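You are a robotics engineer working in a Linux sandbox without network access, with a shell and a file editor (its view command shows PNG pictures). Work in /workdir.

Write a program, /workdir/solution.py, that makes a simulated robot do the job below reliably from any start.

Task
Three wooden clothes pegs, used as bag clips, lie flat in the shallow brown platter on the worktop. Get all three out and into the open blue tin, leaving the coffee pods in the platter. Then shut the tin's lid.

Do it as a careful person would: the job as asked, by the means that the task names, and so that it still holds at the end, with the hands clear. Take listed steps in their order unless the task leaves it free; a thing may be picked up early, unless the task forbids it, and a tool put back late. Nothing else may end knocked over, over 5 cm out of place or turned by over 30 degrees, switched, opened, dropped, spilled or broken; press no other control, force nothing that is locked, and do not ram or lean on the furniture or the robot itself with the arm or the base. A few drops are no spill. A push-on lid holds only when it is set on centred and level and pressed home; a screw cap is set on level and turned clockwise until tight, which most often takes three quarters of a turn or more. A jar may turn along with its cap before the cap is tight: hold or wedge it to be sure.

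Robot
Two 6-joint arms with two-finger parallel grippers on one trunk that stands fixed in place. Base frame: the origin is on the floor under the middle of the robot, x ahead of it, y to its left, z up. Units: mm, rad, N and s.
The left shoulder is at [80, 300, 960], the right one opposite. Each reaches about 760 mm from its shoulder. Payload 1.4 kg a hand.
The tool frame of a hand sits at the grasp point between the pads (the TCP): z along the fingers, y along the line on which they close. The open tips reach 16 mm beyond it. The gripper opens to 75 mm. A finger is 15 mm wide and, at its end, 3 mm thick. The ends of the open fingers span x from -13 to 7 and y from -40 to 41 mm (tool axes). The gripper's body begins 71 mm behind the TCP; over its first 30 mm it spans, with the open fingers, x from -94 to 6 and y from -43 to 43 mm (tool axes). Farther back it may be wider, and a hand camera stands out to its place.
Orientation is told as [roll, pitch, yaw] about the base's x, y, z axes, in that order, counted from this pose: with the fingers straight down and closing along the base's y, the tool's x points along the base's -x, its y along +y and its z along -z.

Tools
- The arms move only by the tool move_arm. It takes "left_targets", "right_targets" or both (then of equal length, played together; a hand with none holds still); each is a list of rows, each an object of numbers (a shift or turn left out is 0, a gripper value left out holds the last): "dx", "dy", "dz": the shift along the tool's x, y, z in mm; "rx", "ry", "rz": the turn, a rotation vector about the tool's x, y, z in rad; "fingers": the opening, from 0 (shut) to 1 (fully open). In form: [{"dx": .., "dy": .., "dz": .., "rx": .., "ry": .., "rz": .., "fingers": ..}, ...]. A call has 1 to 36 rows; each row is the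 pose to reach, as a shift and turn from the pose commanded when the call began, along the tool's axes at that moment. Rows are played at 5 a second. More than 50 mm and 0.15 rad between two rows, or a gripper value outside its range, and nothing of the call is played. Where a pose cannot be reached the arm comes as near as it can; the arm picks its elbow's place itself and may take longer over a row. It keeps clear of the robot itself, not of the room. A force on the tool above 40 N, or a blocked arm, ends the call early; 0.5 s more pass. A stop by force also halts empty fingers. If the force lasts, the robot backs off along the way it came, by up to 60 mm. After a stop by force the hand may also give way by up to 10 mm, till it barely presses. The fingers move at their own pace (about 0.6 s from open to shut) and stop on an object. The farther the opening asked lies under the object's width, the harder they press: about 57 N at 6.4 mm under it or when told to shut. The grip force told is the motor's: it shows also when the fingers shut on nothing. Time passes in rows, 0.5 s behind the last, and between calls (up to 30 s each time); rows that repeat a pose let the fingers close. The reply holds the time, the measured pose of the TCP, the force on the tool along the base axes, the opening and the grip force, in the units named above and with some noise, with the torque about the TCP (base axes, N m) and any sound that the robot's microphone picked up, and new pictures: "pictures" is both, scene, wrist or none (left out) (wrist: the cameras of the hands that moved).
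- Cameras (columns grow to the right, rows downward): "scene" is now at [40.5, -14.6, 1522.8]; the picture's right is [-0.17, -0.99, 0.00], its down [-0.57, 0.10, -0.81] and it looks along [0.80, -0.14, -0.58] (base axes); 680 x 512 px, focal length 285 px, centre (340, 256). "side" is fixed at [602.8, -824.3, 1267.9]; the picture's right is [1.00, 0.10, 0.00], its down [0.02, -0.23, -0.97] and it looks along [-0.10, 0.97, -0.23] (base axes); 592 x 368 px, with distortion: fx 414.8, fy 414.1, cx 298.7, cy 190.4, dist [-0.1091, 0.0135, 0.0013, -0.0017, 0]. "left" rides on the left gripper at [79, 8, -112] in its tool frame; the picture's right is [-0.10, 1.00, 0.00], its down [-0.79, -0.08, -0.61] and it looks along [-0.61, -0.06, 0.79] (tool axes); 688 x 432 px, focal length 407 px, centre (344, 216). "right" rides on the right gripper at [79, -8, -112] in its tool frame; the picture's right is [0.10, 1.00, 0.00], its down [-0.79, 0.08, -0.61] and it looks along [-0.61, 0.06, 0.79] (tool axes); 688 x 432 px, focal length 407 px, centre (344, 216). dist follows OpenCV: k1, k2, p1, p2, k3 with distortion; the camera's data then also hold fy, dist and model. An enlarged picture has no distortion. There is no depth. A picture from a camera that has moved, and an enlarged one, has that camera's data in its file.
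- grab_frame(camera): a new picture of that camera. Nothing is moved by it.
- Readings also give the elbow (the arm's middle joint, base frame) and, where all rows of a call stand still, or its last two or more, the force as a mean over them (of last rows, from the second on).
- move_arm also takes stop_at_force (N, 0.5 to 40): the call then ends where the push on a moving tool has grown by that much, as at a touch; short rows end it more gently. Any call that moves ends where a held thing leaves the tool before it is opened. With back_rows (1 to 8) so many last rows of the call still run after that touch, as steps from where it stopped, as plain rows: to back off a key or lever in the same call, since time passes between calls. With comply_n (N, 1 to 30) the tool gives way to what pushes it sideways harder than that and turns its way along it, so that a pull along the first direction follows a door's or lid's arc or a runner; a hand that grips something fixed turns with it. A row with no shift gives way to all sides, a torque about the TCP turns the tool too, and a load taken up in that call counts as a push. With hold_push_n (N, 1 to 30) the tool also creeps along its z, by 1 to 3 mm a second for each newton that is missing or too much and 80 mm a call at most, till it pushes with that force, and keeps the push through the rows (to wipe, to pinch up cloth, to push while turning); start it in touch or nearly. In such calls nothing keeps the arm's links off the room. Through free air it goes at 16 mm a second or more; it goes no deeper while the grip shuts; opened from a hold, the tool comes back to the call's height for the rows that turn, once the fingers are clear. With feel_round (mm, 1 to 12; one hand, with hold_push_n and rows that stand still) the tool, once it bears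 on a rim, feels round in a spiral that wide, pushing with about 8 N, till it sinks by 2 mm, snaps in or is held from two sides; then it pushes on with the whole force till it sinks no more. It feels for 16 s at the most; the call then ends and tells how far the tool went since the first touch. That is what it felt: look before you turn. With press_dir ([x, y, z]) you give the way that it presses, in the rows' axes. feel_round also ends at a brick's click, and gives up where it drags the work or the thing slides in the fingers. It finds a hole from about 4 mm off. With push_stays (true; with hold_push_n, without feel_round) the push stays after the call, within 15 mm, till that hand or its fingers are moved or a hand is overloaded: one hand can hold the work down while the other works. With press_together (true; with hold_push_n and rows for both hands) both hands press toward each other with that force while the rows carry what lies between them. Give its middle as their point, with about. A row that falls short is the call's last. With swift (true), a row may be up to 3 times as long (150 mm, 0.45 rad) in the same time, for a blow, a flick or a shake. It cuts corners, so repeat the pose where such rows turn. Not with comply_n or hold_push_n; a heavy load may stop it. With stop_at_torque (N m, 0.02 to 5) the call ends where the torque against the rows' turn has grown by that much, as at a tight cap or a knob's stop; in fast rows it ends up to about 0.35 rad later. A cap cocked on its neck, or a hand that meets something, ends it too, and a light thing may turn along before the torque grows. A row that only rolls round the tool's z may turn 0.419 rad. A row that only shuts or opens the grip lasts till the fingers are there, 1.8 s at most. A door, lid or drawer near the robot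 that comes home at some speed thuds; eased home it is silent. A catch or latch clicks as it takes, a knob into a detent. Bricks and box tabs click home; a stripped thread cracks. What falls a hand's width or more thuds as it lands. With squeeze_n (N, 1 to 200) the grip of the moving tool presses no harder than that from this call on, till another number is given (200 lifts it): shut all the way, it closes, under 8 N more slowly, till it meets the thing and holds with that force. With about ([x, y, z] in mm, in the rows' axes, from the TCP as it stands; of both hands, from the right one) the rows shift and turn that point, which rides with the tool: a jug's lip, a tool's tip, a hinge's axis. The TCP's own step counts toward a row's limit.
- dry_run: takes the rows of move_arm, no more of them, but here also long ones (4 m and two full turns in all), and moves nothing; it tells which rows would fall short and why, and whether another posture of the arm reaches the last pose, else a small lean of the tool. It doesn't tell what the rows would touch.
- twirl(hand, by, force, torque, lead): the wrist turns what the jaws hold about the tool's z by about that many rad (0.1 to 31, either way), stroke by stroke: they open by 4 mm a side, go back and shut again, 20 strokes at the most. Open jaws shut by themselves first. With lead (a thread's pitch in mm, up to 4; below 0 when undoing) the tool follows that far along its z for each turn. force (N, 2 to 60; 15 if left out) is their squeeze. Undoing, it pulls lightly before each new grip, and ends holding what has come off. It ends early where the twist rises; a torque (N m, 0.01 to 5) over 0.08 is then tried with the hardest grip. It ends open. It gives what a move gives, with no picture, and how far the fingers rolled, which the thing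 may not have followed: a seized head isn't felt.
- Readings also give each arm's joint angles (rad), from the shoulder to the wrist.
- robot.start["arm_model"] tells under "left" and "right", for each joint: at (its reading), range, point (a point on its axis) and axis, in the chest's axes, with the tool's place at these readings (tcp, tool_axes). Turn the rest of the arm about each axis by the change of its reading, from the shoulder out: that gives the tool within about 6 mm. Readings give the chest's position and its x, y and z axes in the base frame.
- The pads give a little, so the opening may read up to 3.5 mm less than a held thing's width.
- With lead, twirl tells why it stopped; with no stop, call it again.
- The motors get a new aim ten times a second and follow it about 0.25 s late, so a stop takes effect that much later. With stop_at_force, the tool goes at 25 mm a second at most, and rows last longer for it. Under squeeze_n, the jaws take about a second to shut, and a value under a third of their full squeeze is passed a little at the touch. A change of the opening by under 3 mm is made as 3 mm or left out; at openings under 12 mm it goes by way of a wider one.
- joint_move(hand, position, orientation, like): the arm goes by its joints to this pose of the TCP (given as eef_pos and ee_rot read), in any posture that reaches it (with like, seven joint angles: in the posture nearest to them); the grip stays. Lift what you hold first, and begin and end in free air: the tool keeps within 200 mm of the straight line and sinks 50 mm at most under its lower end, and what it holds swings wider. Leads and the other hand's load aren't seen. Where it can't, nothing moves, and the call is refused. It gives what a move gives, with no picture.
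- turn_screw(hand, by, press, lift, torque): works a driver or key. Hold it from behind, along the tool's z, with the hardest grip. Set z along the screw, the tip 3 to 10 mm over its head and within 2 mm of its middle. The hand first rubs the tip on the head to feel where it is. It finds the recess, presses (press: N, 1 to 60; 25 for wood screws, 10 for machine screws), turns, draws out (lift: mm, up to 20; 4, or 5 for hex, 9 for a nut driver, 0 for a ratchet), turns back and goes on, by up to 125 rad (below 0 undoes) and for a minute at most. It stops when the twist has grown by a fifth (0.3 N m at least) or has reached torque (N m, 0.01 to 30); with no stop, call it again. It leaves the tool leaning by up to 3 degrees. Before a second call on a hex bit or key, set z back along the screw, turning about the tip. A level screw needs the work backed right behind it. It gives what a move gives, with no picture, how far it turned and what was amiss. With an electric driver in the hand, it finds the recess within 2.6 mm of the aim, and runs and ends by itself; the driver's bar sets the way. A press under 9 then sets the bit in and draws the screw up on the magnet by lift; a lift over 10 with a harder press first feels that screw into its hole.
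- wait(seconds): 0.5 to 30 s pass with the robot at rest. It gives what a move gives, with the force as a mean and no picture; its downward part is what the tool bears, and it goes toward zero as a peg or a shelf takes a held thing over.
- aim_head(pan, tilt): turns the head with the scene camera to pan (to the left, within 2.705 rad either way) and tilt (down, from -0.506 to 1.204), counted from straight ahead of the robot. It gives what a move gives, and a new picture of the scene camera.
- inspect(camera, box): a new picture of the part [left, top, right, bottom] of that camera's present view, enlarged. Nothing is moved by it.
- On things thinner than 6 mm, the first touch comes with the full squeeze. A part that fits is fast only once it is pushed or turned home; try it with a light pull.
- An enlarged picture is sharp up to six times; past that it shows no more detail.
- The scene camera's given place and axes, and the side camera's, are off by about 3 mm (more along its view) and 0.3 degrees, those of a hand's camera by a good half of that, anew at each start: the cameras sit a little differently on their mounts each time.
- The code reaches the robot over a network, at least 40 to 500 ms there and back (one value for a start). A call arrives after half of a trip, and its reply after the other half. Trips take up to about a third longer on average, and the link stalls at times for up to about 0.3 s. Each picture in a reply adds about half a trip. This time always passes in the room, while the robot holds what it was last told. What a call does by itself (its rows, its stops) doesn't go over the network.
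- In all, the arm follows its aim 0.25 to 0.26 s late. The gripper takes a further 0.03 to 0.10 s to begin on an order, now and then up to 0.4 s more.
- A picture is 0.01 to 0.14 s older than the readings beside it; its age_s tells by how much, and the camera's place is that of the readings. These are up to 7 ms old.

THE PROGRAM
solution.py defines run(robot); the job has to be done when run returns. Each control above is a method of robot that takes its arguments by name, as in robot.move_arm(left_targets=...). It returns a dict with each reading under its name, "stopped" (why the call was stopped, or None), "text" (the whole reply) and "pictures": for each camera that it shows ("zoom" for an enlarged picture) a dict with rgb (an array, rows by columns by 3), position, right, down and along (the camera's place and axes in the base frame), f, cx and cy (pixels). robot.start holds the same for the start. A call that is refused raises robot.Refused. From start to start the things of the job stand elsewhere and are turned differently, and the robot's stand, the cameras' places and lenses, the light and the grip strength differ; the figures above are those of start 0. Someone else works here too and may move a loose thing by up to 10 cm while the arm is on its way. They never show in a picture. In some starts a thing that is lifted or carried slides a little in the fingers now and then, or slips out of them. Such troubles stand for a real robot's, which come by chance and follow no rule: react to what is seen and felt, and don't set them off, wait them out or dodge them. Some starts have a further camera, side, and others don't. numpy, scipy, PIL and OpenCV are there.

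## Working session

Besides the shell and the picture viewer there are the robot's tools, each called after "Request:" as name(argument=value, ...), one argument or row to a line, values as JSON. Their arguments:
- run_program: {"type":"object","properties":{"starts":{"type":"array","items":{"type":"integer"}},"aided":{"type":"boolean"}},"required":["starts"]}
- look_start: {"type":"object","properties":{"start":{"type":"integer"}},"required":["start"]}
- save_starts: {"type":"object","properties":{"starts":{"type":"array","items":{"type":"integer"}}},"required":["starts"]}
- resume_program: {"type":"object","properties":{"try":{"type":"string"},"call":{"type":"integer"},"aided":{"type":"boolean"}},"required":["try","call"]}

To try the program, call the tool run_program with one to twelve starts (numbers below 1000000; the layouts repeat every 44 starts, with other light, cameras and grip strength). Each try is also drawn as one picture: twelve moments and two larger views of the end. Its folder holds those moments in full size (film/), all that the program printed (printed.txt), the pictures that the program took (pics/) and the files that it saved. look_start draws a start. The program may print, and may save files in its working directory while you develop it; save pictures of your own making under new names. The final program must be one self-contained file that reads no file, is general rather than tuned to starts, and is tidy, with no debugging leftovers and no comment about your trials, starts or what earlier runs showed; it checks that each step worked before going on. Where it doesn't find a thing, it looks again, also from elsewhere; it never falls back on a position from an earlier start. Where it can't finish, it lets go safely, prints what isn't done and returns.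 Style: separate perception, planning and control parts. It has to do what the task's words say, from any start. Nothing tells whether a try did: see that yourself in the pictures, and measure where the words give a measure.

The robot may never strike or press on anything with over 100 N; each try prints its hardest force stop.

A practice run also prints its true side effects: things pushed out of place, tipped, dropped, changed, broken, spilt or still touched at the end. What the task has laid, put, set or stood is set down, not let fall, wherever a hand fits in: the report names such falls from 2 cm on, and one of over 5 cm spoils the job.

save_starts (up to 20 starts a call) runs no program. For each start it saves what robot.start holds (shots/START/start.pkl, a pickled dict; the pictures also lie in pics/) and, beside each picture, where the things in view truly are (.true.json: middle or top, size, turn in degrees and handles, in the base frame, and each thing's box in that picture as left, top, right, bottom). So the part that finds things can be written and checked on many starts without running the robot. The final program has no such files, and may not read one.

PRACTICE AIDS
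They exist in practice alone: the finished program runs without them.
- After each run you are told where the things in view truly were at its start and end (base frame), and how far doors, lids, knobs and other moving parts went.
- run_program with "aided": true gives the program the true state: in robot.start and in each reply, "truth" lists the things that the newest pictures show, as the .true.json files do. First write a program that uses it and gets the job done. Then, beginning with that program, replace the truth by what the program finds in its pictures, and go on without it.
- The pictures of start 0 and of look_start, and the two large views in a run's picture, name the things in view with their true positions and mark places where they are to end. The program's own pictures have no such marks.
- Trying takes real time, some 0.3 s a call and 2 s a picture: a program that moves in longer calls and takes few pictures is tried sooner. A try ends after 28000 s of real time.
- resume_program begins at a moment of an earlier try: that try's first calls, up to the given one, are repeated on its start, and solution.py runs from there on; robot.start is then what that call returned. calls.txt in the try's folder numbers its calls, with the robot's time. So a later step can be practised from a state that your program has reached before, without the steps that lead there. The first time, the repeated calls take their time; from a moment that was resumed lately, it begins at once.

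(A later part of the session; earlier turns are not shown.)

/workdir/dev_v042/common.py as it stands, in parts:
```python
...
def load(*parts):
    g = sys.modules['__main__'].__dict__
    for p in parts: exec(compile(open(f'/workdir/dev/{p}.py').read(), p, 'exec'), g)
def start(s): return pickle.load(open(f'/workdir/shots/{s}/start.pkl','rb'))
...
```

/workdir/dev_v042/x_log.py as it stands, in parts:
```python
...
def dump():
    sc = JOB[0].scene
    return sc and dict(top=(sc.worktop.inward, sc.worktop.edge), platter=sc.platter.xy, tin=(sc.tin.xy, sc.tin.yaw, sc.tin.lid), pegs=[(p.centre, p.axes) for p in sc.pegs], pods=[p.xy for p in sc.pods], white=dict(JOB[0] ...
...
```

View /workdir/pics/m170b.png

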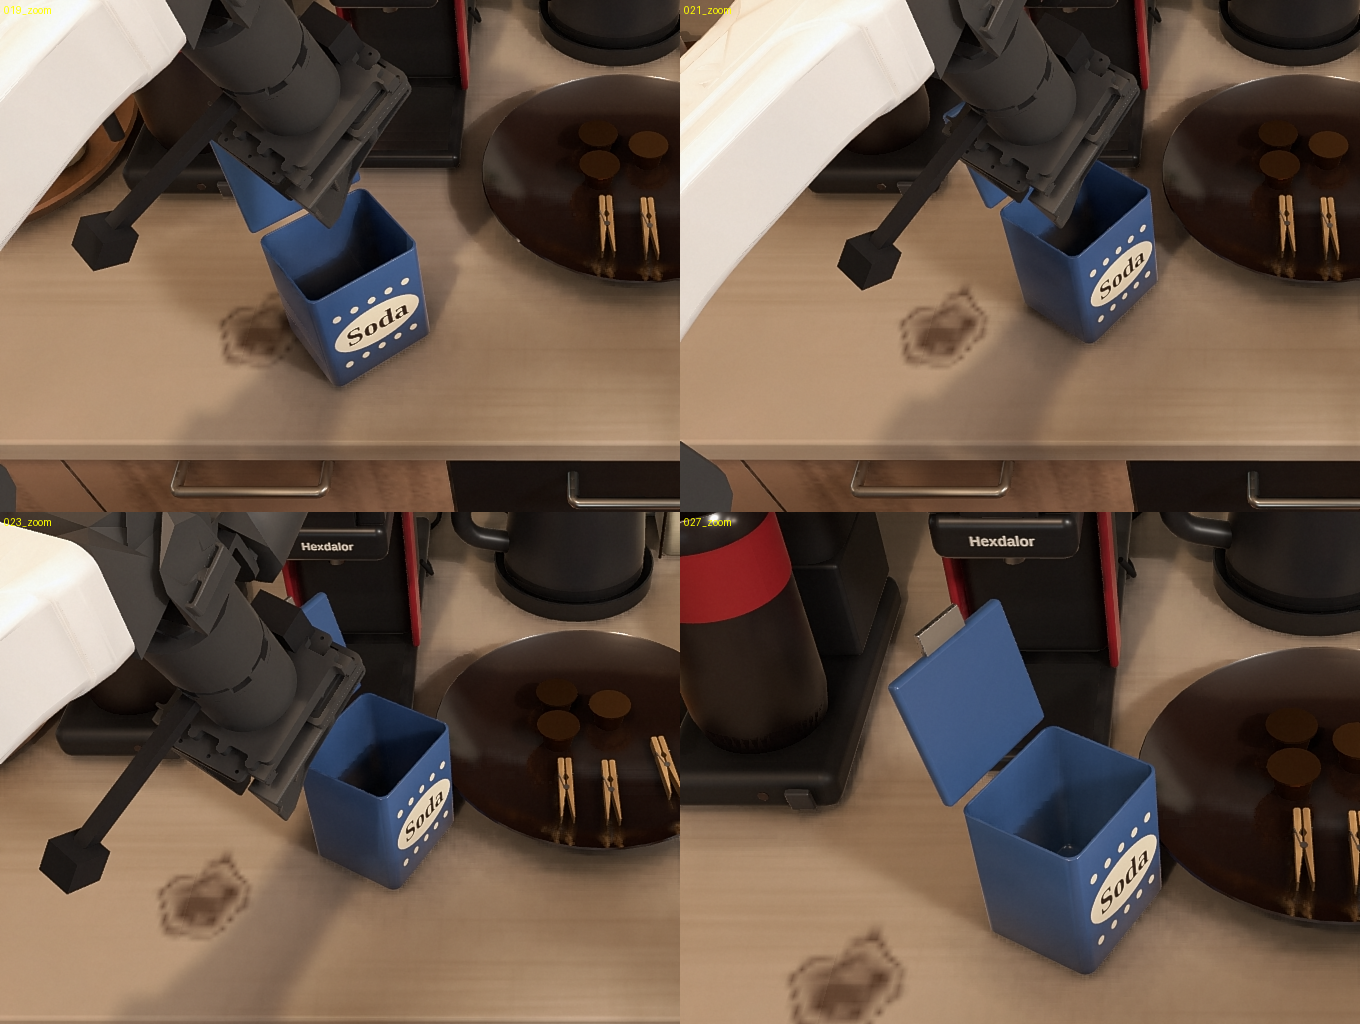

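```bash
cd /workdir && cp solution.py final_v043.py && cat > solution.py <<'EOF'
import pickle
def run(robot):
    s = robot.start
    print({k: v for k, v in s.items() if k.startswith(("left", "time", "stopped"))})
    out = [s]
    for _ in range(3):
        r = robot.grab_frame(camera="scene")
        print(r.get("time_s"), [(t["name"], t["centre"], t.get("yaw")) for t in r.get("truth", []) if "tin" in t["name"]])
        out.append(r)
    pickle.dump([{k: v for k, v in r.items() if k != "pictures"} for r in out], open("probe.pkl", "wb"))
EOF
```

```text
(no output)
```

Request:
resume_program(
  try="043_start170",
  call=15,
  aided=true,
)

```text
start 170: the program ran to its end; ended at 32 s after 3 calls; force stops 0; side effects: none; picture: runs/044_start170/film.png
truly, at the start (base frame, mm): clothes peg middle [605.0, -55.0, 891.0], turned 0.0 degrees; soda tin middle [490.0, 163.0, 937.0], turned -51.0 degrees; clothes peg middle [602.0, -95.0, 891.0], turned 0.0 degrees; clothes peg middle [634.0, -148.0, 891.0], turned 8.0 degrees; soda tin lid middle [538.0, 201.0, 1040.0], turned to 105.0 degrees (shut 0.0, open 105.0); coffee maker switch middle [646.0, 310.0, 898.0], turned to -10.0 degrees (shut -10.0, open 10.0); cutlery drawer middle [600.0, -88.0, 728.0], slid to 0.0 (shut 0.0, open 368.0); baking cupboard door middle [425.0, 262.0, 494.0], turned to 0.0 degrees (shut 0.0, open 105.0); platter middle [660.0, -80.0, 899.0], turned 0.0 degrees; coffee jug middle [701.0, 362.0, 1010.0], turned 150.0 degrees; sink left door middle [425.0, -428.0, 494.0], turned to 0.0 degrees (shut 0.0, open 105.0); coffee pad middle [700.0, 500.0, 899.0], turned 0.0 degrees; coffee pod middle [700.0, -100.0, 897.0], turned 0.0 degrees; coffee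 pod middle [671.0, -50.0, 897.0], turned 0.0 degrees
truly, at the end (base frame, mm): clothes peg middle [605.0, -55.0, 891.0], turned 0.0 degrees; soda tin middle [490.0, 163.0, 937.0], turned -51.0 degrees; clothes peg middle [602.0, -95.0, 891.0], turned 0.0 degrees; clothes peg middle [634.0, -148.0, 891.0], turned 8.0 degrees; soda tin lid middle [538.0, 201.0, 1040.0], turned to 105.0 degrees (shut 0.0, open 105.0); coffee maker switch middle [646.0, 310.0, 898.0], turned to -10.0 degrees (shut -10.0, open 10.0); pod machine lid middle [777.0, 150.0, 1123.0], turned to -0.0 degrees (shut 0.0, open 100.0); coffee jug middle [701.0, 362.0, 1010.0], turned 150.0 degrees; coffee pod middle [671.0, -50.0, 897.0], turned 0.0 degrees; platter middle [660.0, -80.0, 899.0], turned 0.0 degrees; coffee pod middle [717.0, -50.0, 897.0], turned 0.0 degrees; coffee pod middle [700.0, -100.0, 897.0], turned 0.0 degrees; filter coffee maker middle [781.0, 350.0, 1100.0], turned -90.0 degrees; pod coffee machine middle [870.0, 150.0, 997.0], turned -90.0 degrees; pod coffee machine cup key middle [895.0, 150.0, 1118.0], slid to -0.0 (shut 0.0, open 3.0)
truly, parts that move: soda tin lid turns from 0 (shut) to 105 (open) degrees: 105 at the start, 105 to 105 on the way, 105 at the end; coffee maker switch turns from -10 (shut) to 10 (open) degrees: -10 at the start, -10 to -10 on the way, -10 at the end; cutlery drawer slides from 0 (shut) to 368 (open) mm: 0 at the start, 0 to 0 on the way, 0 at the end; baking cupboard door turns from 0 (shut) to 105 (open) degrees: 0 at the start, 0 to 0 on the way, 0 at the end; sink left door turns from 0 (shut) to 105 (open) degrees: 0 at the start, 0 to 0 on the way, 0 at the end; pod machine lid turns from 0 (shut) to 100 (open) degrees: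 -0 at the start, -0 to -0 on the way, -0 at the end; pod coffee machine cup key slides from 0 (shut) to 3 (open) mm: -0 at the start, -0 to -0 on the way, -0 at the end
{'stopped': None, 'time_s': 30.4, 'left_eef_pos': [458.8, 164.5, 1075.5], 'left_ee_rot': [0.161, -0.431, -0.702], 'left_force': [-5.3, 3.7, -3.1], 'left_wrist_torque': [0.01, -0.02, -0.1], 'left_grip_width': 34.5, 'left_gripper_force': 0.1, 'left_joint angles': [0.365, 0.405, 0.0, 0.969, 1.311, 1.587, -0.305], 'left_elbow': [175.9, 256.1, 1203.0], "left joints allow a turn about the tool's z of": [1.745, -2.443]}
None [('soda tin', [490.0, 163.0, 937.0], -51.0), ('soda tin lid', [538.0, 201.0, 1040.0], None)]
None [('soda tin', [490.0, 163.0, 937.0], -51.0), ('soda tin lid', [538.0, 201.0, 1040.0], None)]
None [('soda tin', [490.0, 163.0, 937.0], -51.0), ('soda tin lid', [538.0, 201.0, 1040.0], None)]
```

Request:
resume_program(
  try="043_start170",
  call=17,
  aided=true,
)

```text
start 170: the program ran to its end; ended at 34 s after 3 calls; force stops 0; side effects: none; picture: runs/045_start170/film.png
truly, at the start (base frame, mm): clothes peg middle [605.0, -55.0, 891.0], turned 0.0 degrees; soda tin middle [490.0, 163.0, 937.0], turned -51.0 degrees; clothes peg middle [602.0, -95.0, 891.0], turned 0.0 degrees; clothes peg middle [634.0, -148.0, 891.0], turned 8.0 degrees; soda tin lid middle [538.0, 201.0, 1040.0], turned to 105.0 degrees (shut 0.0, open 105.0); coffee maker switch middle [646.0, 310.0, 898.0], turned to -10.0 degrees (shut -10.0, open 10.0); cutlery drawer middle [600.0, -88.0, 728.0], slid to 0.0 (shut 0.0, open 368.0); baking cupboard door middle [425.0, 262.0, 494.0], turned to 0.0 degrees (shut 0.0, open 105.0); platter middle [660.0, -80.0, 899.0],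 turned 0.0 degrees; coffee jug middle [701.0, 362.0, 1010.0], turned 150.0 degrees; sink left door middle [425.0, -428.0, 494.0], turned to 0.0 degrees (shut 0.0, open 105.0); coffee pad middle [700.0, 500.0, 899.0], turned 0.0 degrees; coffee pod middle [700.0, -100.0, 897.0], turned 0.0 degrees; coffee pod middle [671.0, -50.0, 897.0], turned 0.0 degrees
truly, at the end (base frame, mm): clothes peg middle [605.0, -55.0, 891.0], turned 0.0 degrees; soda tin middle [558.0, 102.0, 937.0], turned -30.0 degrees; clothes peg middle [602.0, -95.0, 891.0], turned 0.0 degrees; clothes peg middle [634.0, -148.0, 891.0], turned 8.0 degrees; soda tin lid middle [588.0, 155.0, 1040.0], turned to 105.0 degrees (shut 0.0, open 105.0); coffee maker switch middle [646.0, 310.0, 898.0], turned to -10.0 degrees (shut -10.0, open 10.0); pod machine lid middle [777.0, 150.0, 1123.0], turned to -0.0 degrees (shut 0.0, open 100.0); coffee pod middle [671.0, -50.0, 897.0], turned 0.0 degrees; platter middle [660.0, -80.0, 899.0], turned 0.0 degrees; coffee jug middle [701.0, 362.0, 1010.0], turned 150.0 degrees; coffee pod middle [717.0, -50.0, 897.0], turned 0.0 degrees; coffee pod middle [700.0, -100.0, 897.0], turned 0.0 degrees; pod coffee machine middle [870.0, 150.0, 997.0], turned -90.0 degrees; filter coffee maker middle [781.0, 350.0, 1100.0], turned -90.0 degrees; cutlery drawer middle [600.0, -88.0, 728.0], slid to 0.0 (shut 0.0, open 368.0); pod coffee machine cup key middle [895.0, 150.0, 1118.0], slid to -0.0 (shut 0.0, open 3.0)
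truly, parts that move: soda tin lid turns from 0 (shut) to 105 (open) degrees: 105 at the start, 105 to 105 on the way, 105 at the end; coffee maker switch turns from -10 (shut) to 10 (open) degrees: -10 at the start, -10 to -10 on the way, -10 at the end; cutlery drawer slides from 0 (shut) to 368 (open) mm: 0 at the start, 0 to 0 on the way, 0 at the end; baking cupboard door turns from 0 (shut) to 105 (open) degrees: 0 at the start, 0 to 0 on the way, 0 at the end; sink left door turns from 0 (shut) to 105 (open) degrees: 0 at the start, 0 to 0 on the way, 0 at the end; pod machine lid turns from 0 (shut) to 100 (open) degrees: -0 at the start, -0 to -0 on the way, -0 at the end; pod coffee machine cup key slides from 0 (shut) to 3 (open) mm: -0 at the start, -0 to -0 on the way, -0 at the end
{'stopped': None, 'time_s': 32.1, 'left_eef_pos': [471.0, 133.4, 1061.1], 'left_ee_rot': [0.178, -0.475, -0.634], 'left_force': [3.1, 0.0, 4.1], 'left_wrist_torque': [0.05, 0.09, -0.11], 'left_grip_width': 34.5, 'left_gripper_force': 0.1, 'left_joint angles': [0.435, 0.438, 0.0, 0.997, 1.21, 1.656, -0.176], 'left_elbow': [179.9, 244.1, 1199.0], "left joints allow a turn about the tool's z of": [1.92, -2.269]}
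None [('soda tin', [535.0, 123.0, 938.0], -37.0), ('soda tin lid', [571.0, 171.0, 1040.0], None)]
None [('soda tin', [558.0, 102.0, 937.0], -30.0), ('soda tin lid', [588.0, 155.0, 1040.0], None)]
None [('soda tin', [558.0, 102.0, 937.0], -30.0), ('soda tin lid', [588.0, 155.0, 1040.0], None)]
```

Request:
resume_program(
  try="043_start170",
  call=19,
  aided=true,
)

```text
start 170: the program ran to its end; ended at 36 s after 3 calls; force stops 0; side effects: none; picture: runs/046_start170/film.png
truly, at the start (base frame, mm): clothes peg middle [605.0, -55.0, 891.0], turned 0.0 degrees; soda tin middle [490.0, 163.0, 937.0], turned -51.0 degrees; clothes peg middle [602.0, -95.0, 891.0], turned 0.0 degrees; clothes peg middle [634.0, -148.0, 891.0], turned 8.0 degrees; soda tin lid middle [538.0, 201.0, 1040.0], turned to 105.0 degrees (shut 0.0, open 105.0); coffee maker switch middle [646.0, 310.0, 898.0], turned to -10.0 degrees (shut -10.0, open 10.0); cutlery drawer middle [600.0, -88.0, 728.0], slid to 0.0 (shut 0.0, open 368.0); baking cupboard door middle [425.0, 262.0, 494.0], turned to 0.0 degrees (shut 0.0, open 105.0); platter middle [660.0, -80.0, 899.0], turned 0.0 degrees; coffee jug middle [701.0, 362.0, 1010.0], turned 150.0 degrees; sink left door middle [425.0, -428.0, 494.0], turned to 0.0 degrees (shut 0.0, open 105.0); coffee pad middle [700.0, 500.0, 899.0], turned 0.0 degrees; coffee pod middle [700.0, -100.0, 897.0], turned 0.0 degrees; coffee pod middle [671.0, -50.0, 897.0], turned 0.0 degrees
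truly, at the end (base frame, mm): clothes peg middle [605.0, -55.0, 891.0], turned 0.0 degrees; soda tin middle [558.0, 102.0, 937.0], turned -30.0 degrees; clothes peg middle [602.0, -95.0, 891.0], turned 0.0 degrees; clothes peg middle [634.0, -148.0, 891.0], turned 8.0 degrees; soda tin lid middle [588.0, 155.0, 1040.0], turned to 105.0 degrees (shut 0.0, open 105.0); coffee maker switch middle [646.0, 310.0, 898.0], turned to -10.0 degrees (shut -10.0, open 10.0); coffee jug middle [701.0, 362.0, 1010.0], turned 150.0 degrees; pod machine lid middle [777.0, 150.0, 1123.0], turned to -0.0 degrees (shut 0.0, open 100.0); coffee pod middle [671.0, -50.0, 897.0], turned 0.0 degrees; platter middle [660.0, -80.0, 899.0], turned 0.0 degrees; coffee pod middle [717.0, -50.0, 897.0], turned 0.0 degrees; coffee pod middle [700.0, -100.0, 897.0], turned 0.0 degrees; filter coffee maker middle [781.0, 350.0, 1100.0], turned -90.0 degrees; pod coffee machine middle [870.0, 150.0, 997.0], turned -90.0 degrees; cutlery drawer middle [600.0, -88.0, 728.0], slid to 0.0 (shut 0.0, open 368.0)
truly, parts that move: soda tin lid turns from 0 (shut) to 105 (open) degrees: 105 at the start, 105 to 105 on the way, 105 at the end; coffee maker switch turns from -10 (shut) to 10 (open) degrees: -10 at the start, -10 to -10 on the way, -10 at the end; cutlery drawer slides from 0 (shut) to 368 (open) mm: 0 at the start, 0 to 0 on the way, 0 at the end; baking cupboard door turns from 0 (shut) to 105 (open) degrees: 0 at the start, 0 to 0 on the way, 0 at the end; sink left door turns from 0 (shut) to 105 (open) degrees: 0 at the start, 0 to 0 on the way, 0 at the end; pod machine lid turns from 0 (shut) to 100 (open) degrees: -0 at the start, -0 to -0 on the way, -0 at the end; pod coffee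 machine cup key slides from 0 (shut) to 3 (open) mm: -0 at the start, -0 to -0 on the way, -0 at the end
{'stopped': None, 'time_s': 34.0, 'left_eef_pos': [448.9, 161.1, 1058.4], 'left_ee_rot': [0.159, -0.45, -0.573], 'left_force': [8.1, -3.7, 6.0], 'left_wrist_torque': [0.11, 0.06, -0.01], 'left_grip_width': 34.5, 'left_gripper_force': 0.1, 'left_joint angles': [0.391, 0.323, 0.0, 1.161, 1.189, 1.649, -0.162], 'left_elbow': [155.9, 260.1, 1210.0], "left joints allow a turn about the tool's z of": [1.92, -2.269]}
None [('soda tin', [558.0, 102.0, 937.0], -30.0), ('soda tin lid', [588.0, 155.0, 1040.0], None)]
None [('soda tin', [558.0, 102.0, 937.0], -30.0), ('soda tin lid', [588.0, 155.0, 1040.0], None)]
None [('soda tin', [558.0, 102.0, 937.0], -30.0), ('soda tin lid', [588.0, 155.0, 1040.0], None)]
```

Request:
save_starts(
  starts=[170],
)

```text
shots/170: start.pkl, pics/000_scene.true.json, pics/000_right.true.json, pics/000_left.true.json, pics/000_side.true.json
```

```bash
cd /workdir && cp final_v043.py solution.py && sed -n 246,300p runs/043_start170/calls.txt | tr '\n' ';'; echo; ls runs/043_start170/pics | grep png | tail -32 | tr '\n' ' '; python3 - <<'EOF'
from PIL import Image, ImageDraw
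import glob
fs=[f for f in sorted(glob.glob('runs/043_start170/pics/*.png')) if 'scene' not in f][-24:]
W,H=340,256
im=Image.new('RGB',(W*4,H*((len(fs)+3)//4)))
for i,f in enumerate(fs):
    p=Image.open(f).convert('RGB').resize((W,H)); ImageDraw.Draw(p).text((4,4),f.split('/')[-1],fill=(255,255,0)); im.paste(p,((i%4)*W,(i//4)*H))
im.save('pics/m170c.png')
EOF
```

```text
246 327.8 s move_arm;247 330.4 s move_arm;248 330.6 s inspect;249 332.0 s move_arm;250 332.3 s inspect;251 333.6 s move_arm;252 333.9 s inspect;253 335.3 s move_arm;254 335.6 s grab_frame;255 339.1 s move_arm;256 339.4 s inspect;257 340.8 s move_arm;258 341.1 s inspect;259 342.3 s move_arm;260 342.5 s inspect;261 343.9 s move_arm;262 344.9 s move_arm;263 346.1 s move_arm;264 347.1 s move_arm;265 348.0 s move_arm;266 348.3 s inspect;267 351.1 s move_arm;268 353.1 s move_arm;269 354.1 s move_arm;270 355.3 s move_arm;271 356.3 s move_arm;272 357.4 s move_arm;273 358.4 s move_arm;274 359.8 s move_arm;275 360.0 s inspect;276 365.4 s move_arm;277 366.7 s aim_head;278 367.2 s inspect;279 368.4 s inspect;280 370.2 s inspect;281 378.7 s move_arm;282 382.5 s move_arm;283 382.7 s inspect;284 383.9 s move_arm;285 384.2 s inspect;286 384.7 s grab_frame;287 388.1 s move_arm;288 388.4 s inspect;289 389.8 s move_arm;290 390.1 s inspect;291 391.5 s move_arm;292 391.8 s inspect;293 393.4 s move_arm;294 393.6 s inspect;295 395.0 s move_arm;296 395.3 s inspect;297 402.5 s move_arm;298 403.7 s move_arm;299 405.3 s move_arm;300 406.7 s move_arm;
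253_scene.png 254_zoom.png 255_zoom.png 257_right.png 260_right.png 281_zoom.png 283_zoom.png 286_zoom.png 288_right.png 290_zoom.png 292_zoom.png 294_zoom.png 300_zoom.png 310_zoom.png 312_scene.png 313_zoom.png 314_zoom.png 315_zoom.png 318_zoom.png 320_zoom.png 321_left.png 324_zoom.png 326_zoom.png 328_zoom.png 330_zoom.png 332_zoom.png 352_zoom.png 354_zoom.png 357_scene.png 358_zoom.png 359_zoom.png 360_zoom.png 
```

View /workdir/pics/m170c.png

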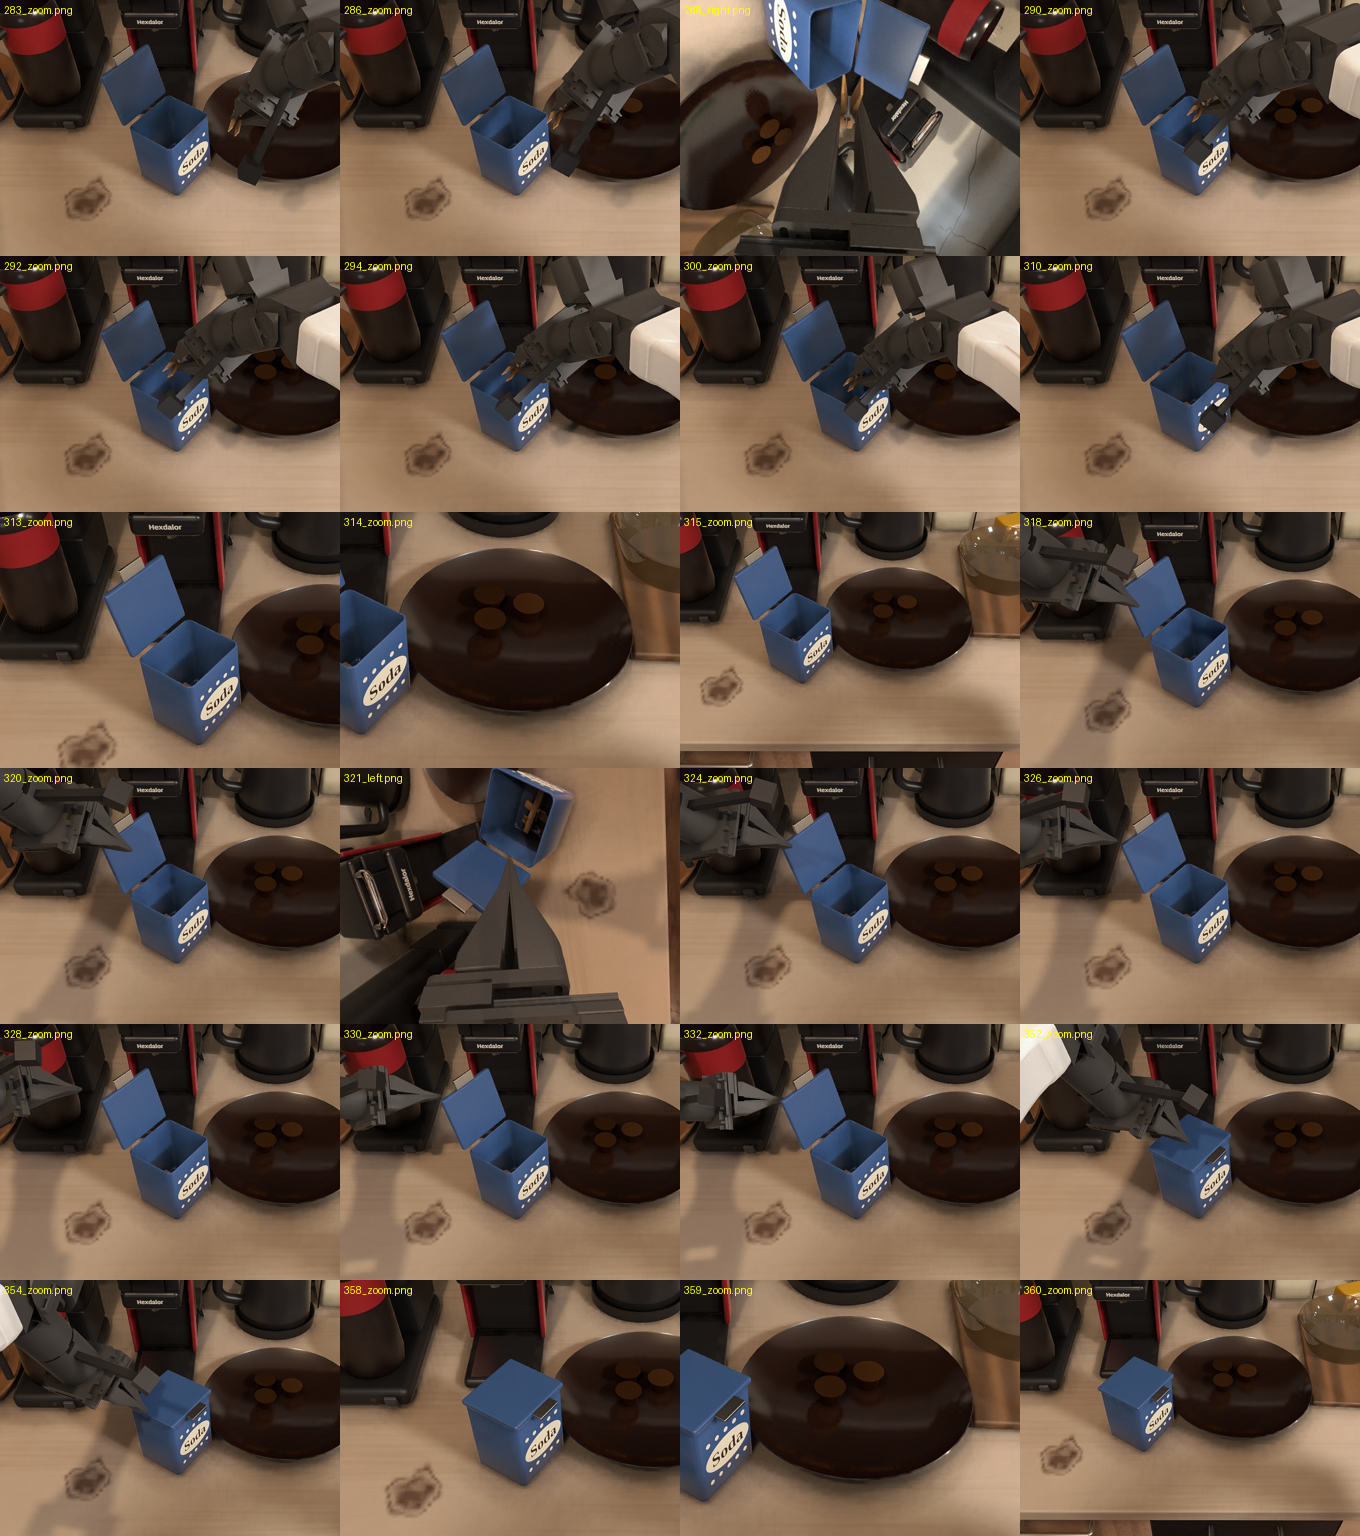

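```bash
cd /workdir && cat > solution.py <<'EOF'
def run(robot):
    r = robot.grab_frame(camera="scene")
    print([(t["name"], t["centre"], t.get("yaw")) for t in r.get("truth", []) if "tin" in t["name"]])
EOF
for d in runs/0{29,3,40,42}*; do if [ -f $d/log.txt ] && grep -q "HOME tin" $d/log.txt; then echo $d $(grep -h "HOME tin" $d/log.txt | cut -c1-60) $(grep -h " scene " $d/log.txt | sed -n '1p;$p' | cut -c1-34); fi; done; grep -il "side effects" runs/*/* 2>/dev/null | head
```

```text
runs/029_start122 111 HOME tin [434.3 153.8] 216 HOME tin [401.7 154.8] 221 HOME tin [435.5 160.8] 316 HOME tin [410.4 160.2] 318 HOME tin [437.2 157. ] 407 HOME tin [406.3 153.7] 415 HOME tin [439.4 158.1] 478 HOME tin [406.5 160.4] 488 HOME tin [443. 165.] 928 HOME tin [468.7 169.9] 953 HOME tin [439.6 168.4] 959 HOME tin [469.1 171.2] 1271 HOME tin [494.2 171.1] 7 scene [394.4 148. ] -3 105 [610. 1256 scene [435.5 153. ] -2 73 [ 5
runs/029_start123 296 HOME tin [428. 127.6] 6 scene [441.6 154.8] 0 105 [666.7 303 scene [421.9 126.5] 25 0 [662.
runs/034_start893 22 HOME tin [652.8 126.3] 28 HOME tin [673.3 156. ] 8 scene [619.9 85.8] -43 105 90 scene [673.4 162.6] -71 0
runs/034_start907 22 HOME tin [ 636.4 -139.3] 7 scene [ 585.1 -155.6] -36 105 84 scene [ 634.7 -138.7] -48 0
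runs/039_start140 40 HOME tin [615.8 95.7] 26 scene [591. 22.1] 163 105 [80 46 scene [614.7 95. ] 179 105 [80
runs/040_start144 31 HOME tin [457.6 284.9 1.5] 7 scene [456. 222.1] 86 105 [655. 338 scene [454.8 276.2] 82 0 [655.
```

Request:
resume_program(
  try="043_start170",
  call=277,
  aided=true,
)

```text
start 170: the program ran to its end; ended at 367 s after 1 calls; force stops 0; side effects: none; picture: runs/048_start170/film.png
truly, at the start (base frame, mm): clothes peg middle [605.0, -55.0, 891.0], turned 0.0 degrees; soda tin middle [490.0, 163.0, 937.0], turned -51.0 degrees; clothes peg middle [602.0, -95.0, 891.0], turned 0.0 degrees; clothes peg middle [634.0, -148.0, 891.0], turned 8.0 degrees; soda tin lid middle [538.0, 201.0, 1040.0], turned to 105.0 degrees (shut 0.0, open 105.0); coffee maker switch middle [646.0, 310.0, 898.0], turned to -10.0 degrees (shut -10.0, open 10.0); cutlery drawer middle [600.0, -88.0, 728.0], slid to 0.0 (shut 0.0, open 368.0); baking cupboard door middle [425.0, 262.0, 494.0], turned to 0.0 degrees (shut 0.0, open 105.0); platter middle [660.0, -80.0, 899.0], turned 0.0 degrees; coffee jug middle [701.0, 362.0, 1010.0], turned 150.0 degrees; sink left door middle [425.0, -428.0, 494.0], turned to 0.0 degrees (shut 0.0, open 105.0); coffee pad middle [700.0, 500.0, 899.0], turned 0.0 degrees; coffee pod middle [700.0, -100.0, 897.0], turned 0.0 degrees; coffee pod middle [671.0, -50.0, 897.0], turned 0.0 degrees
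truly, at the end (base frame, mm): clothes peg middle [554.0, 114.0, 890.0], turned -44.0 degrees; soda tin middle [558.0, 109.0, 937.0], turned -34.0 degrees; clothes peg middle [565.0, 134.0, 889.0], turned -46.0 degrees; clothes peg middle [561.0, 104.0, 902.0], turned 49.0 degrees; soda tin lid middle [592.0, 160.0, 1040.0], turned to 105.0 degrees (shut 0.0, open 105.0); coffee maker switch middle [646.0, 310.0, 898.0], turned to -10.0 degrees (shut -10.0, open 10.0)
truly, parts that move: soda tin lid turns from 0 (shut) to 105 (open) degrees: 105 at the start, 104.9 to 105 on the way, 105 at the end; coffee maker switch turns from -10 (shut) to 10 (open) degrees: -10 at the start, -10 to -10 on the way, -10 at the end; cutlery drawer slides from 0 (shut) to 368 (open) mm: 0 at the start, 0 to 0 on the way, 0 at the end; baking cupboard door turns from 0 (shut) to 105 (open) degrees: 0 at the start, 0 to 0 on the way, 0 at the end; sink left door turns from 0 (shut) to 105 (open) degrees: 0 at the start, 0 to 0 on the way, 0 at the end; pod machine lid turns from 0 (shut) to 100 (open) degrees: -0 at the start, -0 to -0 on the way, -0 at the end; pod coffee machine cup key slides from 0 (shut) to 3 (open) mm: -0 at the start, -0 to -0 on the way, -0 at the end; kettle lid turns from 0 (shut) to 82 (open) degrees: -0 at the start, -0 to -0 on the way, -0 at the end
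[('soda tin', [558.0, 109.0, 937.0], -34.0), ('soda tin lid', [592.0, 160.0, 1040.0], None)]
```

Request:
resume_program(
  try="043_start170",
  call=319,
  aided=true,
)

```text
start 170: the program ran to its end; ended at 434 s after 1 calls; force stops 0; side effects: soda tin was pushed out of place; picture: runs/049_start170/film.png
truly, at the start (base frame, mm): clothes peg middle [605.0, -55.0, 891.0], turned 0.0 degrees; soda tin middle [490.0, 163.0, 937.0], turned -51.0 degrees; clothes peg middle [602.0, -95.0, 891.0], turned 0.0 degrees; clothes peg middle [634.0, -148.0, 891.0], turned 8.0 degrees; soda tin lid middle [538.0, 201.0, 1040.0], turned to 105.0 degrees (shut 0.0, open 105.0); coffee maker switch middle [646.0, 310.0, 898.0], turned to -10.0 degrees (shut -10.0, open 10.0); cutlery drawer middle [600.0, -88.0, 728.0], slid to 0.0 (shut 0.0, open 368.0); baking cupboard door middle [425.0, 262.0, 494.0], turned to 0.0 degrees (shut 0.0, open 105.0); platter middle [660.0, -80.0, 899.0], turned 0.0 degrees; coffee jug middle [701.0, 362.0, 1010.0], turned 150.0 degrees; sink left door middle [425.0, -428.0, 494.0], turned to 0.0 degrees (shut 0.0, open 105.0); coffee pad middle [700.0, 500.0, 899.0], turned 0.0 degrees; coffee pod middle [700.0, -100.0, 897.0], turned 0.0 degrees; coffee pod middle [671.0, -50.0, 897.0], turned 0.0 degrees
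truly, at the end (base frame, mm): soda tin middle [559.0, 107.0, 937.0], turned -33.0 degrees; soda tin lid middle [558.0, 106.0, 1000.0], turned to -0.0 degrees (shut 0.0, open 105.0); coffee maker switch middle [646.0, 310.0, 898.0], turned to -10.0 degrees (shut -10.0, open 10.0)
truly, parts that move: soda tin lid turns from 0 (shut) to 105 (open) degrees: 105 at the start, -0 to 105 on the way, -0 at the end; coffee maker switch turns from -10 (shut) to 10 (open) degrees: -10 at the start, -10 to -10 on the way, -10 at the end; cutlery drawer slides from 0 (shut) to 368 (open) mm: 0 at the start, 0 to 0 on the way, 0 at the end; baking cupboard door turns from 0 (shut) to 105 (open) degrees: 0 at the start, 0 to 0 on the way, 0 at the end; sink left door turns from 0 (shut) to 105 (open) degrees: 0 at the start, 0 to 0 on the way, 0 at the end; pod machine lid turns from 0 (shut) to 100 (open) degrees: -0 at the start, -0 to -0 on the way, -0 at the end; pod coffee machine cup key slides from 0 (shut) to 3 (open) mm: -0 at the start, -0 to -0 on the way, -0 at the end; kettle lid turns from 0 (shut) to 82 (open) degrees: -0 at the start, -0 to -0 on the way, -0 at the end
[('soda tin', [559.0, 107.0, 937.0], -33.0), ('soda tin lid', [558.0, 106.0, 1000.0], None)]
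```

```bash
cd /workdir && for r in 034_start893 034_start907 040_start144 039_start140; do echo $r $(tail -1 runs/$r/calls.txt); grep -h "TRUE\|HOME\|moved" runs/$r/log.txt | cut -c1-130 | head -8; done; ls -d runs/*  | wc -l; grep -l "HOME tin\|moved? (" runs/*/log.txt
```

```text
034_start893 57 91.5 s inspect
8    TRUE tin ([629.0, 82.0], -133.0)
20    TRUE tin ([663.0, 129.0], -147.0)
22    TRUE tin ([681.0, 153.0], -153.0)
22   moved? (array([33. , 40.5]), 3, 105) [487, 0, 1033]
22   HOME tin [652.8 126.3]
22 Setback: the tin has been moved
28   HOME tin [673.3 156. ]
84    TRUE tin ([678.0, 160.0], -158.0)
034_start907 56 85.3 s inspect
7    TRUE tin ([587.0, -156.0], -126.0)
22    TRUE tin ([637.0, -139.0], -138.0)
22   moved? (array([51.3, 16.4]), -12, 105) [3779, 0, 11499]
22   HOME tin [ 636.4 -139.3]
22 Setback: the tin has been moved
040_start144 329 339.2 s inspect
31   moved? (array([ 1.6, 62.8]), -1, 105) [5845, 0, 13980]
31   HOME tin [457.6 284.9   1.5]
31 Setback: the tin has been moved
039_start140 18 47.0 s inspect
40   moved? (array([24.8, 73.6]), 18, 105) [5752, 0, 15385]
40   HOME tin [615.8  95.7]
40 Setback: the tin has been moved
178
runs/019_start66/log.txt
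runs/020_start91/log.txt
runs/020_start92/log.txt
runs/020_start96/log.txt
runs/020_start97/log.txt
runs/020_start98/log.txt
runs/021_start100/log.txt
runs/021_start104/log.txt
runs/023_start96/log.txt
runs/029_start122/log.txt
runs/029_start123/log.txt
runs/034_start893/log.txt
runs/034_start907/log.txt
runs/039_start140/log.txt
runs/040_start144/log.txt
```

Request:
resume_program(
  try="034_start893",
  call=57,
)

```text
start 893: the program ran to its end; ended at 92 s after 1 calls; force stops 0; side effects: soda tin was pushed out of place; picture: runs/050_start893/film.png
truly, at the start (base frame, mm): clothes peg middle [805.0, -105.0, 891.0], turned 0.0 degrees; soda tin middle [629.0, 82.0, 937.0], turned -133.0 degrees; clothes peg middle [802.0, -145.0, 891.0], turned 0.0 degrees; clothes peg middle [834.0, -198.0, 891.0], turned 8.0 degrees; soda tin lid middle [673.0, 40.0, 1040.0], turned to 105.0 degrees (shut 0.0, open 105.0); coffee maker switch middle [846.0, 260.0, 898.0], turned to -10.0 degrees (shut -10.0, open 10.0)
truly, at the end (base frame, mm): clothes peg middle [805.0, -105.0, 891.0], turned 0.0 degrees; soda tin middle [678.0, 160.0, 937.0], turned -158.0 degrees; clothes peg middle [802.0, -145.0, 891.0], turned 0.0 degrees; clothes peg middle [834.0, -198.0, 891.0], turned 8.0 degrees; soda tin lid middle [677.0, 162.0, 1000.0], turned to -0.0 degrees (shut 0.0, open 105.0)
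truly, parts that move: soda tin lid turns from 0 (shut) to 105 (open) degrees: 105 at the start, -0 to 105 on the way, -0 at the end; coffee maker switch turns from -10 (shut) to 10 (open) degrees: -10 at the start, -10 to -10 on the way, -10 at the end; pod machine lid turns from 0 (shut) to 100 (open) degrees: -0 at the start, -0 to -0 on the way, -0 at the end; cutlery drawer slides from 0 (shut) to 368 (open) mm: 0 at the start, 0 to 0 on the way, 0 at the end; pod coffee machine cup key slides from 0 (shut) to 3 (open) mm: -0 at the start, -0 to -0 on the way, -0 at the end
[]
```

```bash
cd /workdir && for r in 019_start66 020_start91 020_start92 020_start96 020_start97 020_start98 021_start100 021_start104 023_start96; do echo $r $(tail -1 runs/$r/calls.txt) $(grep -h " scene " runs/$r/log.txt | sed -n '1p;$p' | cut -c1-36 | tr '\n' '|'); done
```

```text
019_start66 626 901.3 s inspect 33 scene [573.9 35.7] -163 105 [805|900 scene [590.4 22.1] -173 0 [802.|
020_start91 797 949.1 s inspect 7 scene [459.1 141.9] 41 105 [649.2 |948 scene [509.4 136.2] 39 0 [647.7 |
020_start92 397 394.7 s inspect 25 scene [425.4 71.7] -44 105 [659.|394 scene [431. 70.5] -44 0 [656.2|
020_start96 23 46.8 s inspect 28 scene [590.6 24.5] 163 105 [806.|46 scene [591.3 90.4] 180 105 [806.|
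020_start97 390 365.5 s inspect 7 scene [459.4 85.4] 91 105 [ 658. |365 scene [460.3 87.5] 93 0 [ 655.4|
020_start98 404 511.9 s inspect 7 scene [429.2 256.1] 94 105 [652.1 |510 scene [483.8 263.1] 110 0 [651.7|
021_start100 383 418.8 s inspect 7 scene [460.3 218.7] 87 105 [660.7 |418 scene [489.1 150.1] 97 0 [659.6 |
021_start104 259 265.9 s aim_head 28 scene [535.8 -84.3] 98 105 [ 764.|28 scene [535.8 -84.3] 98 105 [ 764.|
023_start96 507 635.6 s inspect 25 scene [590.5 24.8] 164 105 [806.|635 scene [604.8 -67.6] 151 0 [805.6|
```

Request:
resume_program(
  try="021_start100",
  call=383,
)

```text
start 100: the program ran to its end; ended at 419 s after 1 calls; force stops 0; side effects: none; picture: runs/051_start100/film.png
truly, at the start (base frame, mm): clothes peg middle [605.0, -5.0, 891.0], turned 0.0 degrees; soda tin middle [459.0, 224.0, 937.0], turned -4.0 degrees; clothes peg middle [602.0, -45.0, 891.0], turned 0.0 degrees; clothes peg middle [634.0, -98.0, 891.0], turned 8.0 degrees; soda tin lid middle [463.0, 285.0, 1040.0], turned to 105.0 degrees (shut 0.0, open 105.0); coffee maker switch middle [646.0, 360.0, 898.0], turned to -10.0 degrees (shut -10.0, open 10.0); sink left door middle [425.0, -378.0, 494.0], turned to 0.0 degrees (shut 0.0, open 105.0); baking cupboard door middle [425.0, 312.0, 494.0], turned to 0.0 degrees (shut 0.0, open 105.0); cutlery drawer middle [600.0, -38.0, 728.0], slid to 0.0 (shut 0.0, open 368.0); platter middle [660.0, -30.0, 899.0], turned 0.0 degrees; coffee pod middle [671.0, 0.0, 897.0], turned 0.0 degrees
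truly, at the end (base frame, mm): clothes peg middle [489.0, 150.0, 889.0], turned 1.0 degrees; soda tin middle [487.0, 152.0, 937.0], turned 3.0 degrees; clothes peg middle [482.0, 164.0, 890.0], turned 1.0 degrees; clothes peg middle [494.0, 125.0, 889.0], turned -4.0 degrees; soda tin lid middle [487.0, 151.0, 1000.0], turned to -0.0 degrees (shut 0.0, open 105.0); coffee maker switch middle [646.0, 360.0, 898.0], turned to -10.0 degrees (shut -10.0, open 10.0)
truly, parts that move: soda tin lid turns from 0 (shut) to 105 (open) degrees: 105 at the start, -0 to 105 on the way, -0 at the end; coffee maker switch turns from -10 (shut) to 10 (open) degrees: -10 at the start, -10 to -10 on the way, -10 at the end; sink left door turns from 0 (shut) to 105 (open) degrees: 0 at the start, 0 to 0 on the way, 0 at the end; baking cupboard door turns from 0 (shut) to 105 (open) degrees: 0 at the start, 0 to 0 on the way, 0 at the end; cutlery drawer slides from 0 (shut) to 368 (open) mm: 0 at the start, 0 to 0 on the way, 0 at the end; pod machine lid turns from 0 (shut) to 100 (open) degrees: -0 at the start, -0 to -0 on the way, -0 at the end; pod coffee machine cup key slides from 0 (shut) to 3 (open) mm: -0 at the start, -0 to -0 on the way, -0 at the end; kettle lid turns from 0 (shut) to 82 (open) degrees: -0 at the start, -0 to -0 on the way, -0 at the end
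[]
```

Request:
resume_program(
  try="040_start144",
  call=329,
)

```text
start 144: the program ran to its end; ended at 339 s after 1 calls; force stops 0; side effects: none; picture: runs/052_start144/film.png
truly, at the start (base frame, mm): clothes peg middle [605.0, -5.0, 891.0], turned 0.0 degrees; soda tin middle [459.0, 224.0, 937.0], turned -4.0 degrees; clothes peg middle [602.0, -45.0, 891.0], turned 0.0 degrees; clothes peg middle [634.0, -98.0, 891.0], turned 8.0 degrees; soda tin lid middle [463.0, 285.0, 1040.0], turned to 105.0 degrees (shut 0.0, open 105.0); sink left door middle [425.0, -378.0, 494.0], turned to 0.0 degrees (shut 0.0, open 105.0); baking cupboard door middle [425.0, 312.0, 494.0], turned to 0.0 degrees (shut 0.0, open 105.0); cutlery drawer middle [600.0, -38.0, 728.0], slid to 0.0 (shut 0.0, open 368.0); platter middle [660.0, -30.0, 899.0], turned 0.0 degrees; coffee pod middle [671.0, 0.0, 897.0], turned 0.0 degrees
truly, at the end (base frame, mm): clothes peg middle [455.0, 278.0, 889.0], turned -11.0 degrees; soda tin middle [455.0, 276.0, 937.0], turned -10.0 degrees; clothes peg middle [445.0, 264.0, 889.0], turned -12.0 degrees; clothes peg middle [462.0, 276.0, 899.0], turned -8.0 degrees; soda tin lid middle [455.0, 274.0, 1000.0], turned to -0.0 degrees (shut 0.0, open 105.0); coffee maker switch middle [646.0, 360.0, 898.0], turned to -10.0 degrees (shut -10.0, open 10.0)
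truly, parts that move: soda tin lid turns from 0 (shut) to 105 (open) degrees: 105 at the start, -0 to 105 on the way, -0 at the end; sink left door turns from 0 (shut) to 105 (open) degrees: 0 at the start, 0 to 0 on the way, 0 at the end; baking cupboard door turns from 0 (shut) to 105 (open) degrees: 0 at the start, 0 to 0 on the way, 0 at the end; cutlery drawer slides from 0 (shut) to 368 (open) mm: 0 at the start, 0 to 0 on the way, 0 at the end; pod machine lid turns from 0 (shut) to 100 (open) degrees: -0 at the start, -0 to -0 on the way, -0 at the end; pod coffee machine cup key slides from 0 (shut) to 3 (open) mm: -0 at the start, -0 to -0 on the way, -0 at the end; kettle lid turns from 0 (shut) to 82 (open) degrees: -0 at the start, -0 to -0 on the way, -0 at the end; coffee maker switch turns from -10 (shut) to 10 (open) degrees: -10 at the start, -10 to -10 on the way, -10 at the end
[]
```

Request:
resume_program(
  try="034_start907",
  call=56,
)

```text
start 907: the program ran to its end; ended at 86 s after 1 calls; force stops 0; side effects: none; picture: runs/053_start907/film.png
truly, at the start (base frame, mm): clothes peg middle [707.0, -290.0, 891.0], turned -45.0 degrees; soda tin middle [587.0, -156.0, 937.0], turned -126.0 degrees; clothes peg middle [677.0, -316.0, 891.0], turned -45.0 degrees; clothes peg middle [662.0, -376.0, 891.0], turned -37.0 degrees; soda tin lid middle [636.0, -191.0, 1040.0], turned to 105.0 degrees (shut 0.0, open 105.0); cutlery drawer middle [681.0, -310.0, 728.0], slid to 0.0 (shut 0.0, open 368.0); sink left door middle [316.0, -426.0, 494.0], turned to 0.0 degrees (shut 0.0, open 105.0); platter middle [728.0, -346.0, 899.0], turned -45.0 degrees; wooden board middle [633.0, -583.0, 887.0], turned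 -48.0 degrees; coffee pod middle [742.0, -389.0, 897.0], turned -45.0 degrees
truly, at the end (base frame, mm): clothes peg middle [707.0, -290.0, 891.0], turned -45.0 degrees; soda tin middle [635.0, -138.0, 937.0], turned -139.0 degrees; clothes peg middle [677.0, -316.0, 891.0], turned -45.0 degrees; clothes peg middle [662.0, -376.0, 891.0], turned -37.0 degrees; soda tin lid middle [634.0, -137.0, 1000.0], turned to -0.0 degrees (shut 0.0, open 105.0); wooden board middle [633.0, -583.0, 887.0], turned -48.0 degrees
truly, parts that move: soda tin lid turns from 0 (shut) to 105 (open) degrees: 105 at the start, -0 to 105 on the way, -0 at the end; cutlery drawer slides from 0 (shut) to 368 (open) mm: 0 at the start, 0 to 0 on the way, 0 at the end; sink left door turns from 0 (shut) to 105 (open) degrees: 0 at the start, 0 to 0 on the way, 0 at the end; pod machine lid turns from 0 (shut) to 100 (open) degrees: -0 at the start, -0 to -0 on the way, -0 at the end; coffee maker switch turns from -10 (shut) to 10 (open) degrees: -10 at the start, -10 to -10 on the way, -10 at the end; kettle lid turns from 0 (shut) to 82 (open) degrees: -0 at the start, -0 to -0 on the way, -0 at the end; pod coffee machine cup key slides from 0 (shut) to 3 (open) mm: -0 at the start, -0 to -0 on the way, -0 at the end
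[]
```

```bash
cd /workdir && cat dev/x_turn.py; grep -n "aim_head" runs/021_start100/calls.txt; ls shots | tr '\n' ' '; cat t_startpos.py | head -20; python3 - <<'EOF'
import pickle
s=pickle.load(open('/workdir/shots/170/start.pkl','rb')); print(s.keys())
print(pickle.load(open('/workdir/runs/046_start170/probe.pkl','rb'))[0].keys())
EOF
```

```text
def _turn_run(self):
    self.draw_back(); self.look(); sc = self.scene; top = sc.worktop
    sign = 1 if int(sc.tin.xy[0] * 7) % 2 else -1
    for shift in [np.append(top.along * a, t) for t in (0.7 * sign, -0.7 * sign) for a in (126., -126., 84., -84., 0.)]:
        if slide_is_free(sc, "tin", shift) and stands_safely(shifted(sc, "tin", shift)) and best_arm(self.arms, plan_slide, sc, "tin", shift)[1].sound:
            break
    for _ in range(4):
        try:
            before = self.scene.tin.place
            self.slide("tin", shift); self.look()
            log('RESULT asked', shift * (1, 1, 57.3), 'got', shift_between(before, self.scene.tin.place) * (1, 1, 57.3), round(np.degrees(self.scene.tin.lid)))
        except Setback as s:
            log('Setback', s); self.look()
        shift = way_home(self.scene, "tin", self.eyes.homes["tin"])
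        if shift is None: break
Job.run = _turn_run
3:3 7.1 s aim_head
25:25 35.0 s aim_head
142:142 159.3 s aim_head
250:250 270.6 s aim_head
338:338 363.8 s aim_head
381:381 417.7 s aim_head
0 1 10 11 119 12 123 13 14 15 16 17 170 18 19 2 20 21 22 23 24 25 26 27 28 29 3 30 31 32 33 34 35 36 37 38 39 4 40 41 42 43 5 6 7 8 9 import sys; sys.path.insert(0,'dev')
from common import *
load('a_model','c_plan')
for s in range(44):
    st=start(s); sc=true_scene(truth(s)); o=''
    for h in ('left','right'):
        A=ArmModel(st,h); tcp=np.array(st[h+'_eef_pos']); ax=Rotation.from_euler('xyz',st[h+'_ee_rot']).as_matrix()@TOOL_DOWN
        j,b=body_room(A,sc,tcp,ax); f=furniture_distance(sc,carried(finger_points(75),tcp,ax))
        o+=f' {h[0]} {np.round(tcp)} {np.round(st[h+"_ee_rot"],1)} room {min(b.min(),f.min()):4.0f}'
    print(s,o,'tin',sc.tin.xy,round(np.degrees(wrap(sc.tin.yaw))),'pl',np.round(sc.platter.xy),st['head pan, tilt'], np.round(st['pictures']['scene']['position']), round(st['pictures']['scene']['f']))
dict_keys(['stopped', 'text', 'time_s', 'left_eef_pos', 'left_ee_rot', 'left_force', 'left_wrist_torque', 'left_grip_width', 'left_gripper_force', 'left_joint angles', 'left_elbow', 'right_eef_pos', 'right_ee_rot', 'right_force', 'right_wrist_torque', 'right_grip_width', 'right_gripper_force', 'right_joint angles', 'right_elbow', 'chest position', 'chest axes', 'head pan, tilt', 'pictures', 'arm_model'])
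dict_keys(['stopped', 'text', 'time_s', 'left_eef_pos', 'left_ee_rot', 'left_force', 'left_wrist_torque', 'left_grip_width', 'left_gripper_force', 'left_joint angles', 'left_elbow', 'right_eef_pos', 'right_ee_rot', 'right_force', 'right_wrist_torque', 'right_grip_width', 'right_gripper_force', 'right_joint angles', 'right_elbow', "left joints allow a turn about the tool's z of", 'chest position', 'chest axes', 'head pan, tilt', 'truth', 'arm_model'])
```

Request:
save_starts(
  starts=[100,144,893],
)

```text
shots/100: start.pkl, pics/000_scene.true.json, pics/000_right.true.json, pics/000_left.true.json, pics/000_side.true.json
shots/144: start.pkl, pics/000_scene.true.json, pics/000_right.true.json, pics/000_left.true.json, pics/000_side.true.json
shots/893: start.pkl, pics/000_scene.true.json, pics/000_right.true.json, pics/000_left.true.json, pics/000_side.true.json
```

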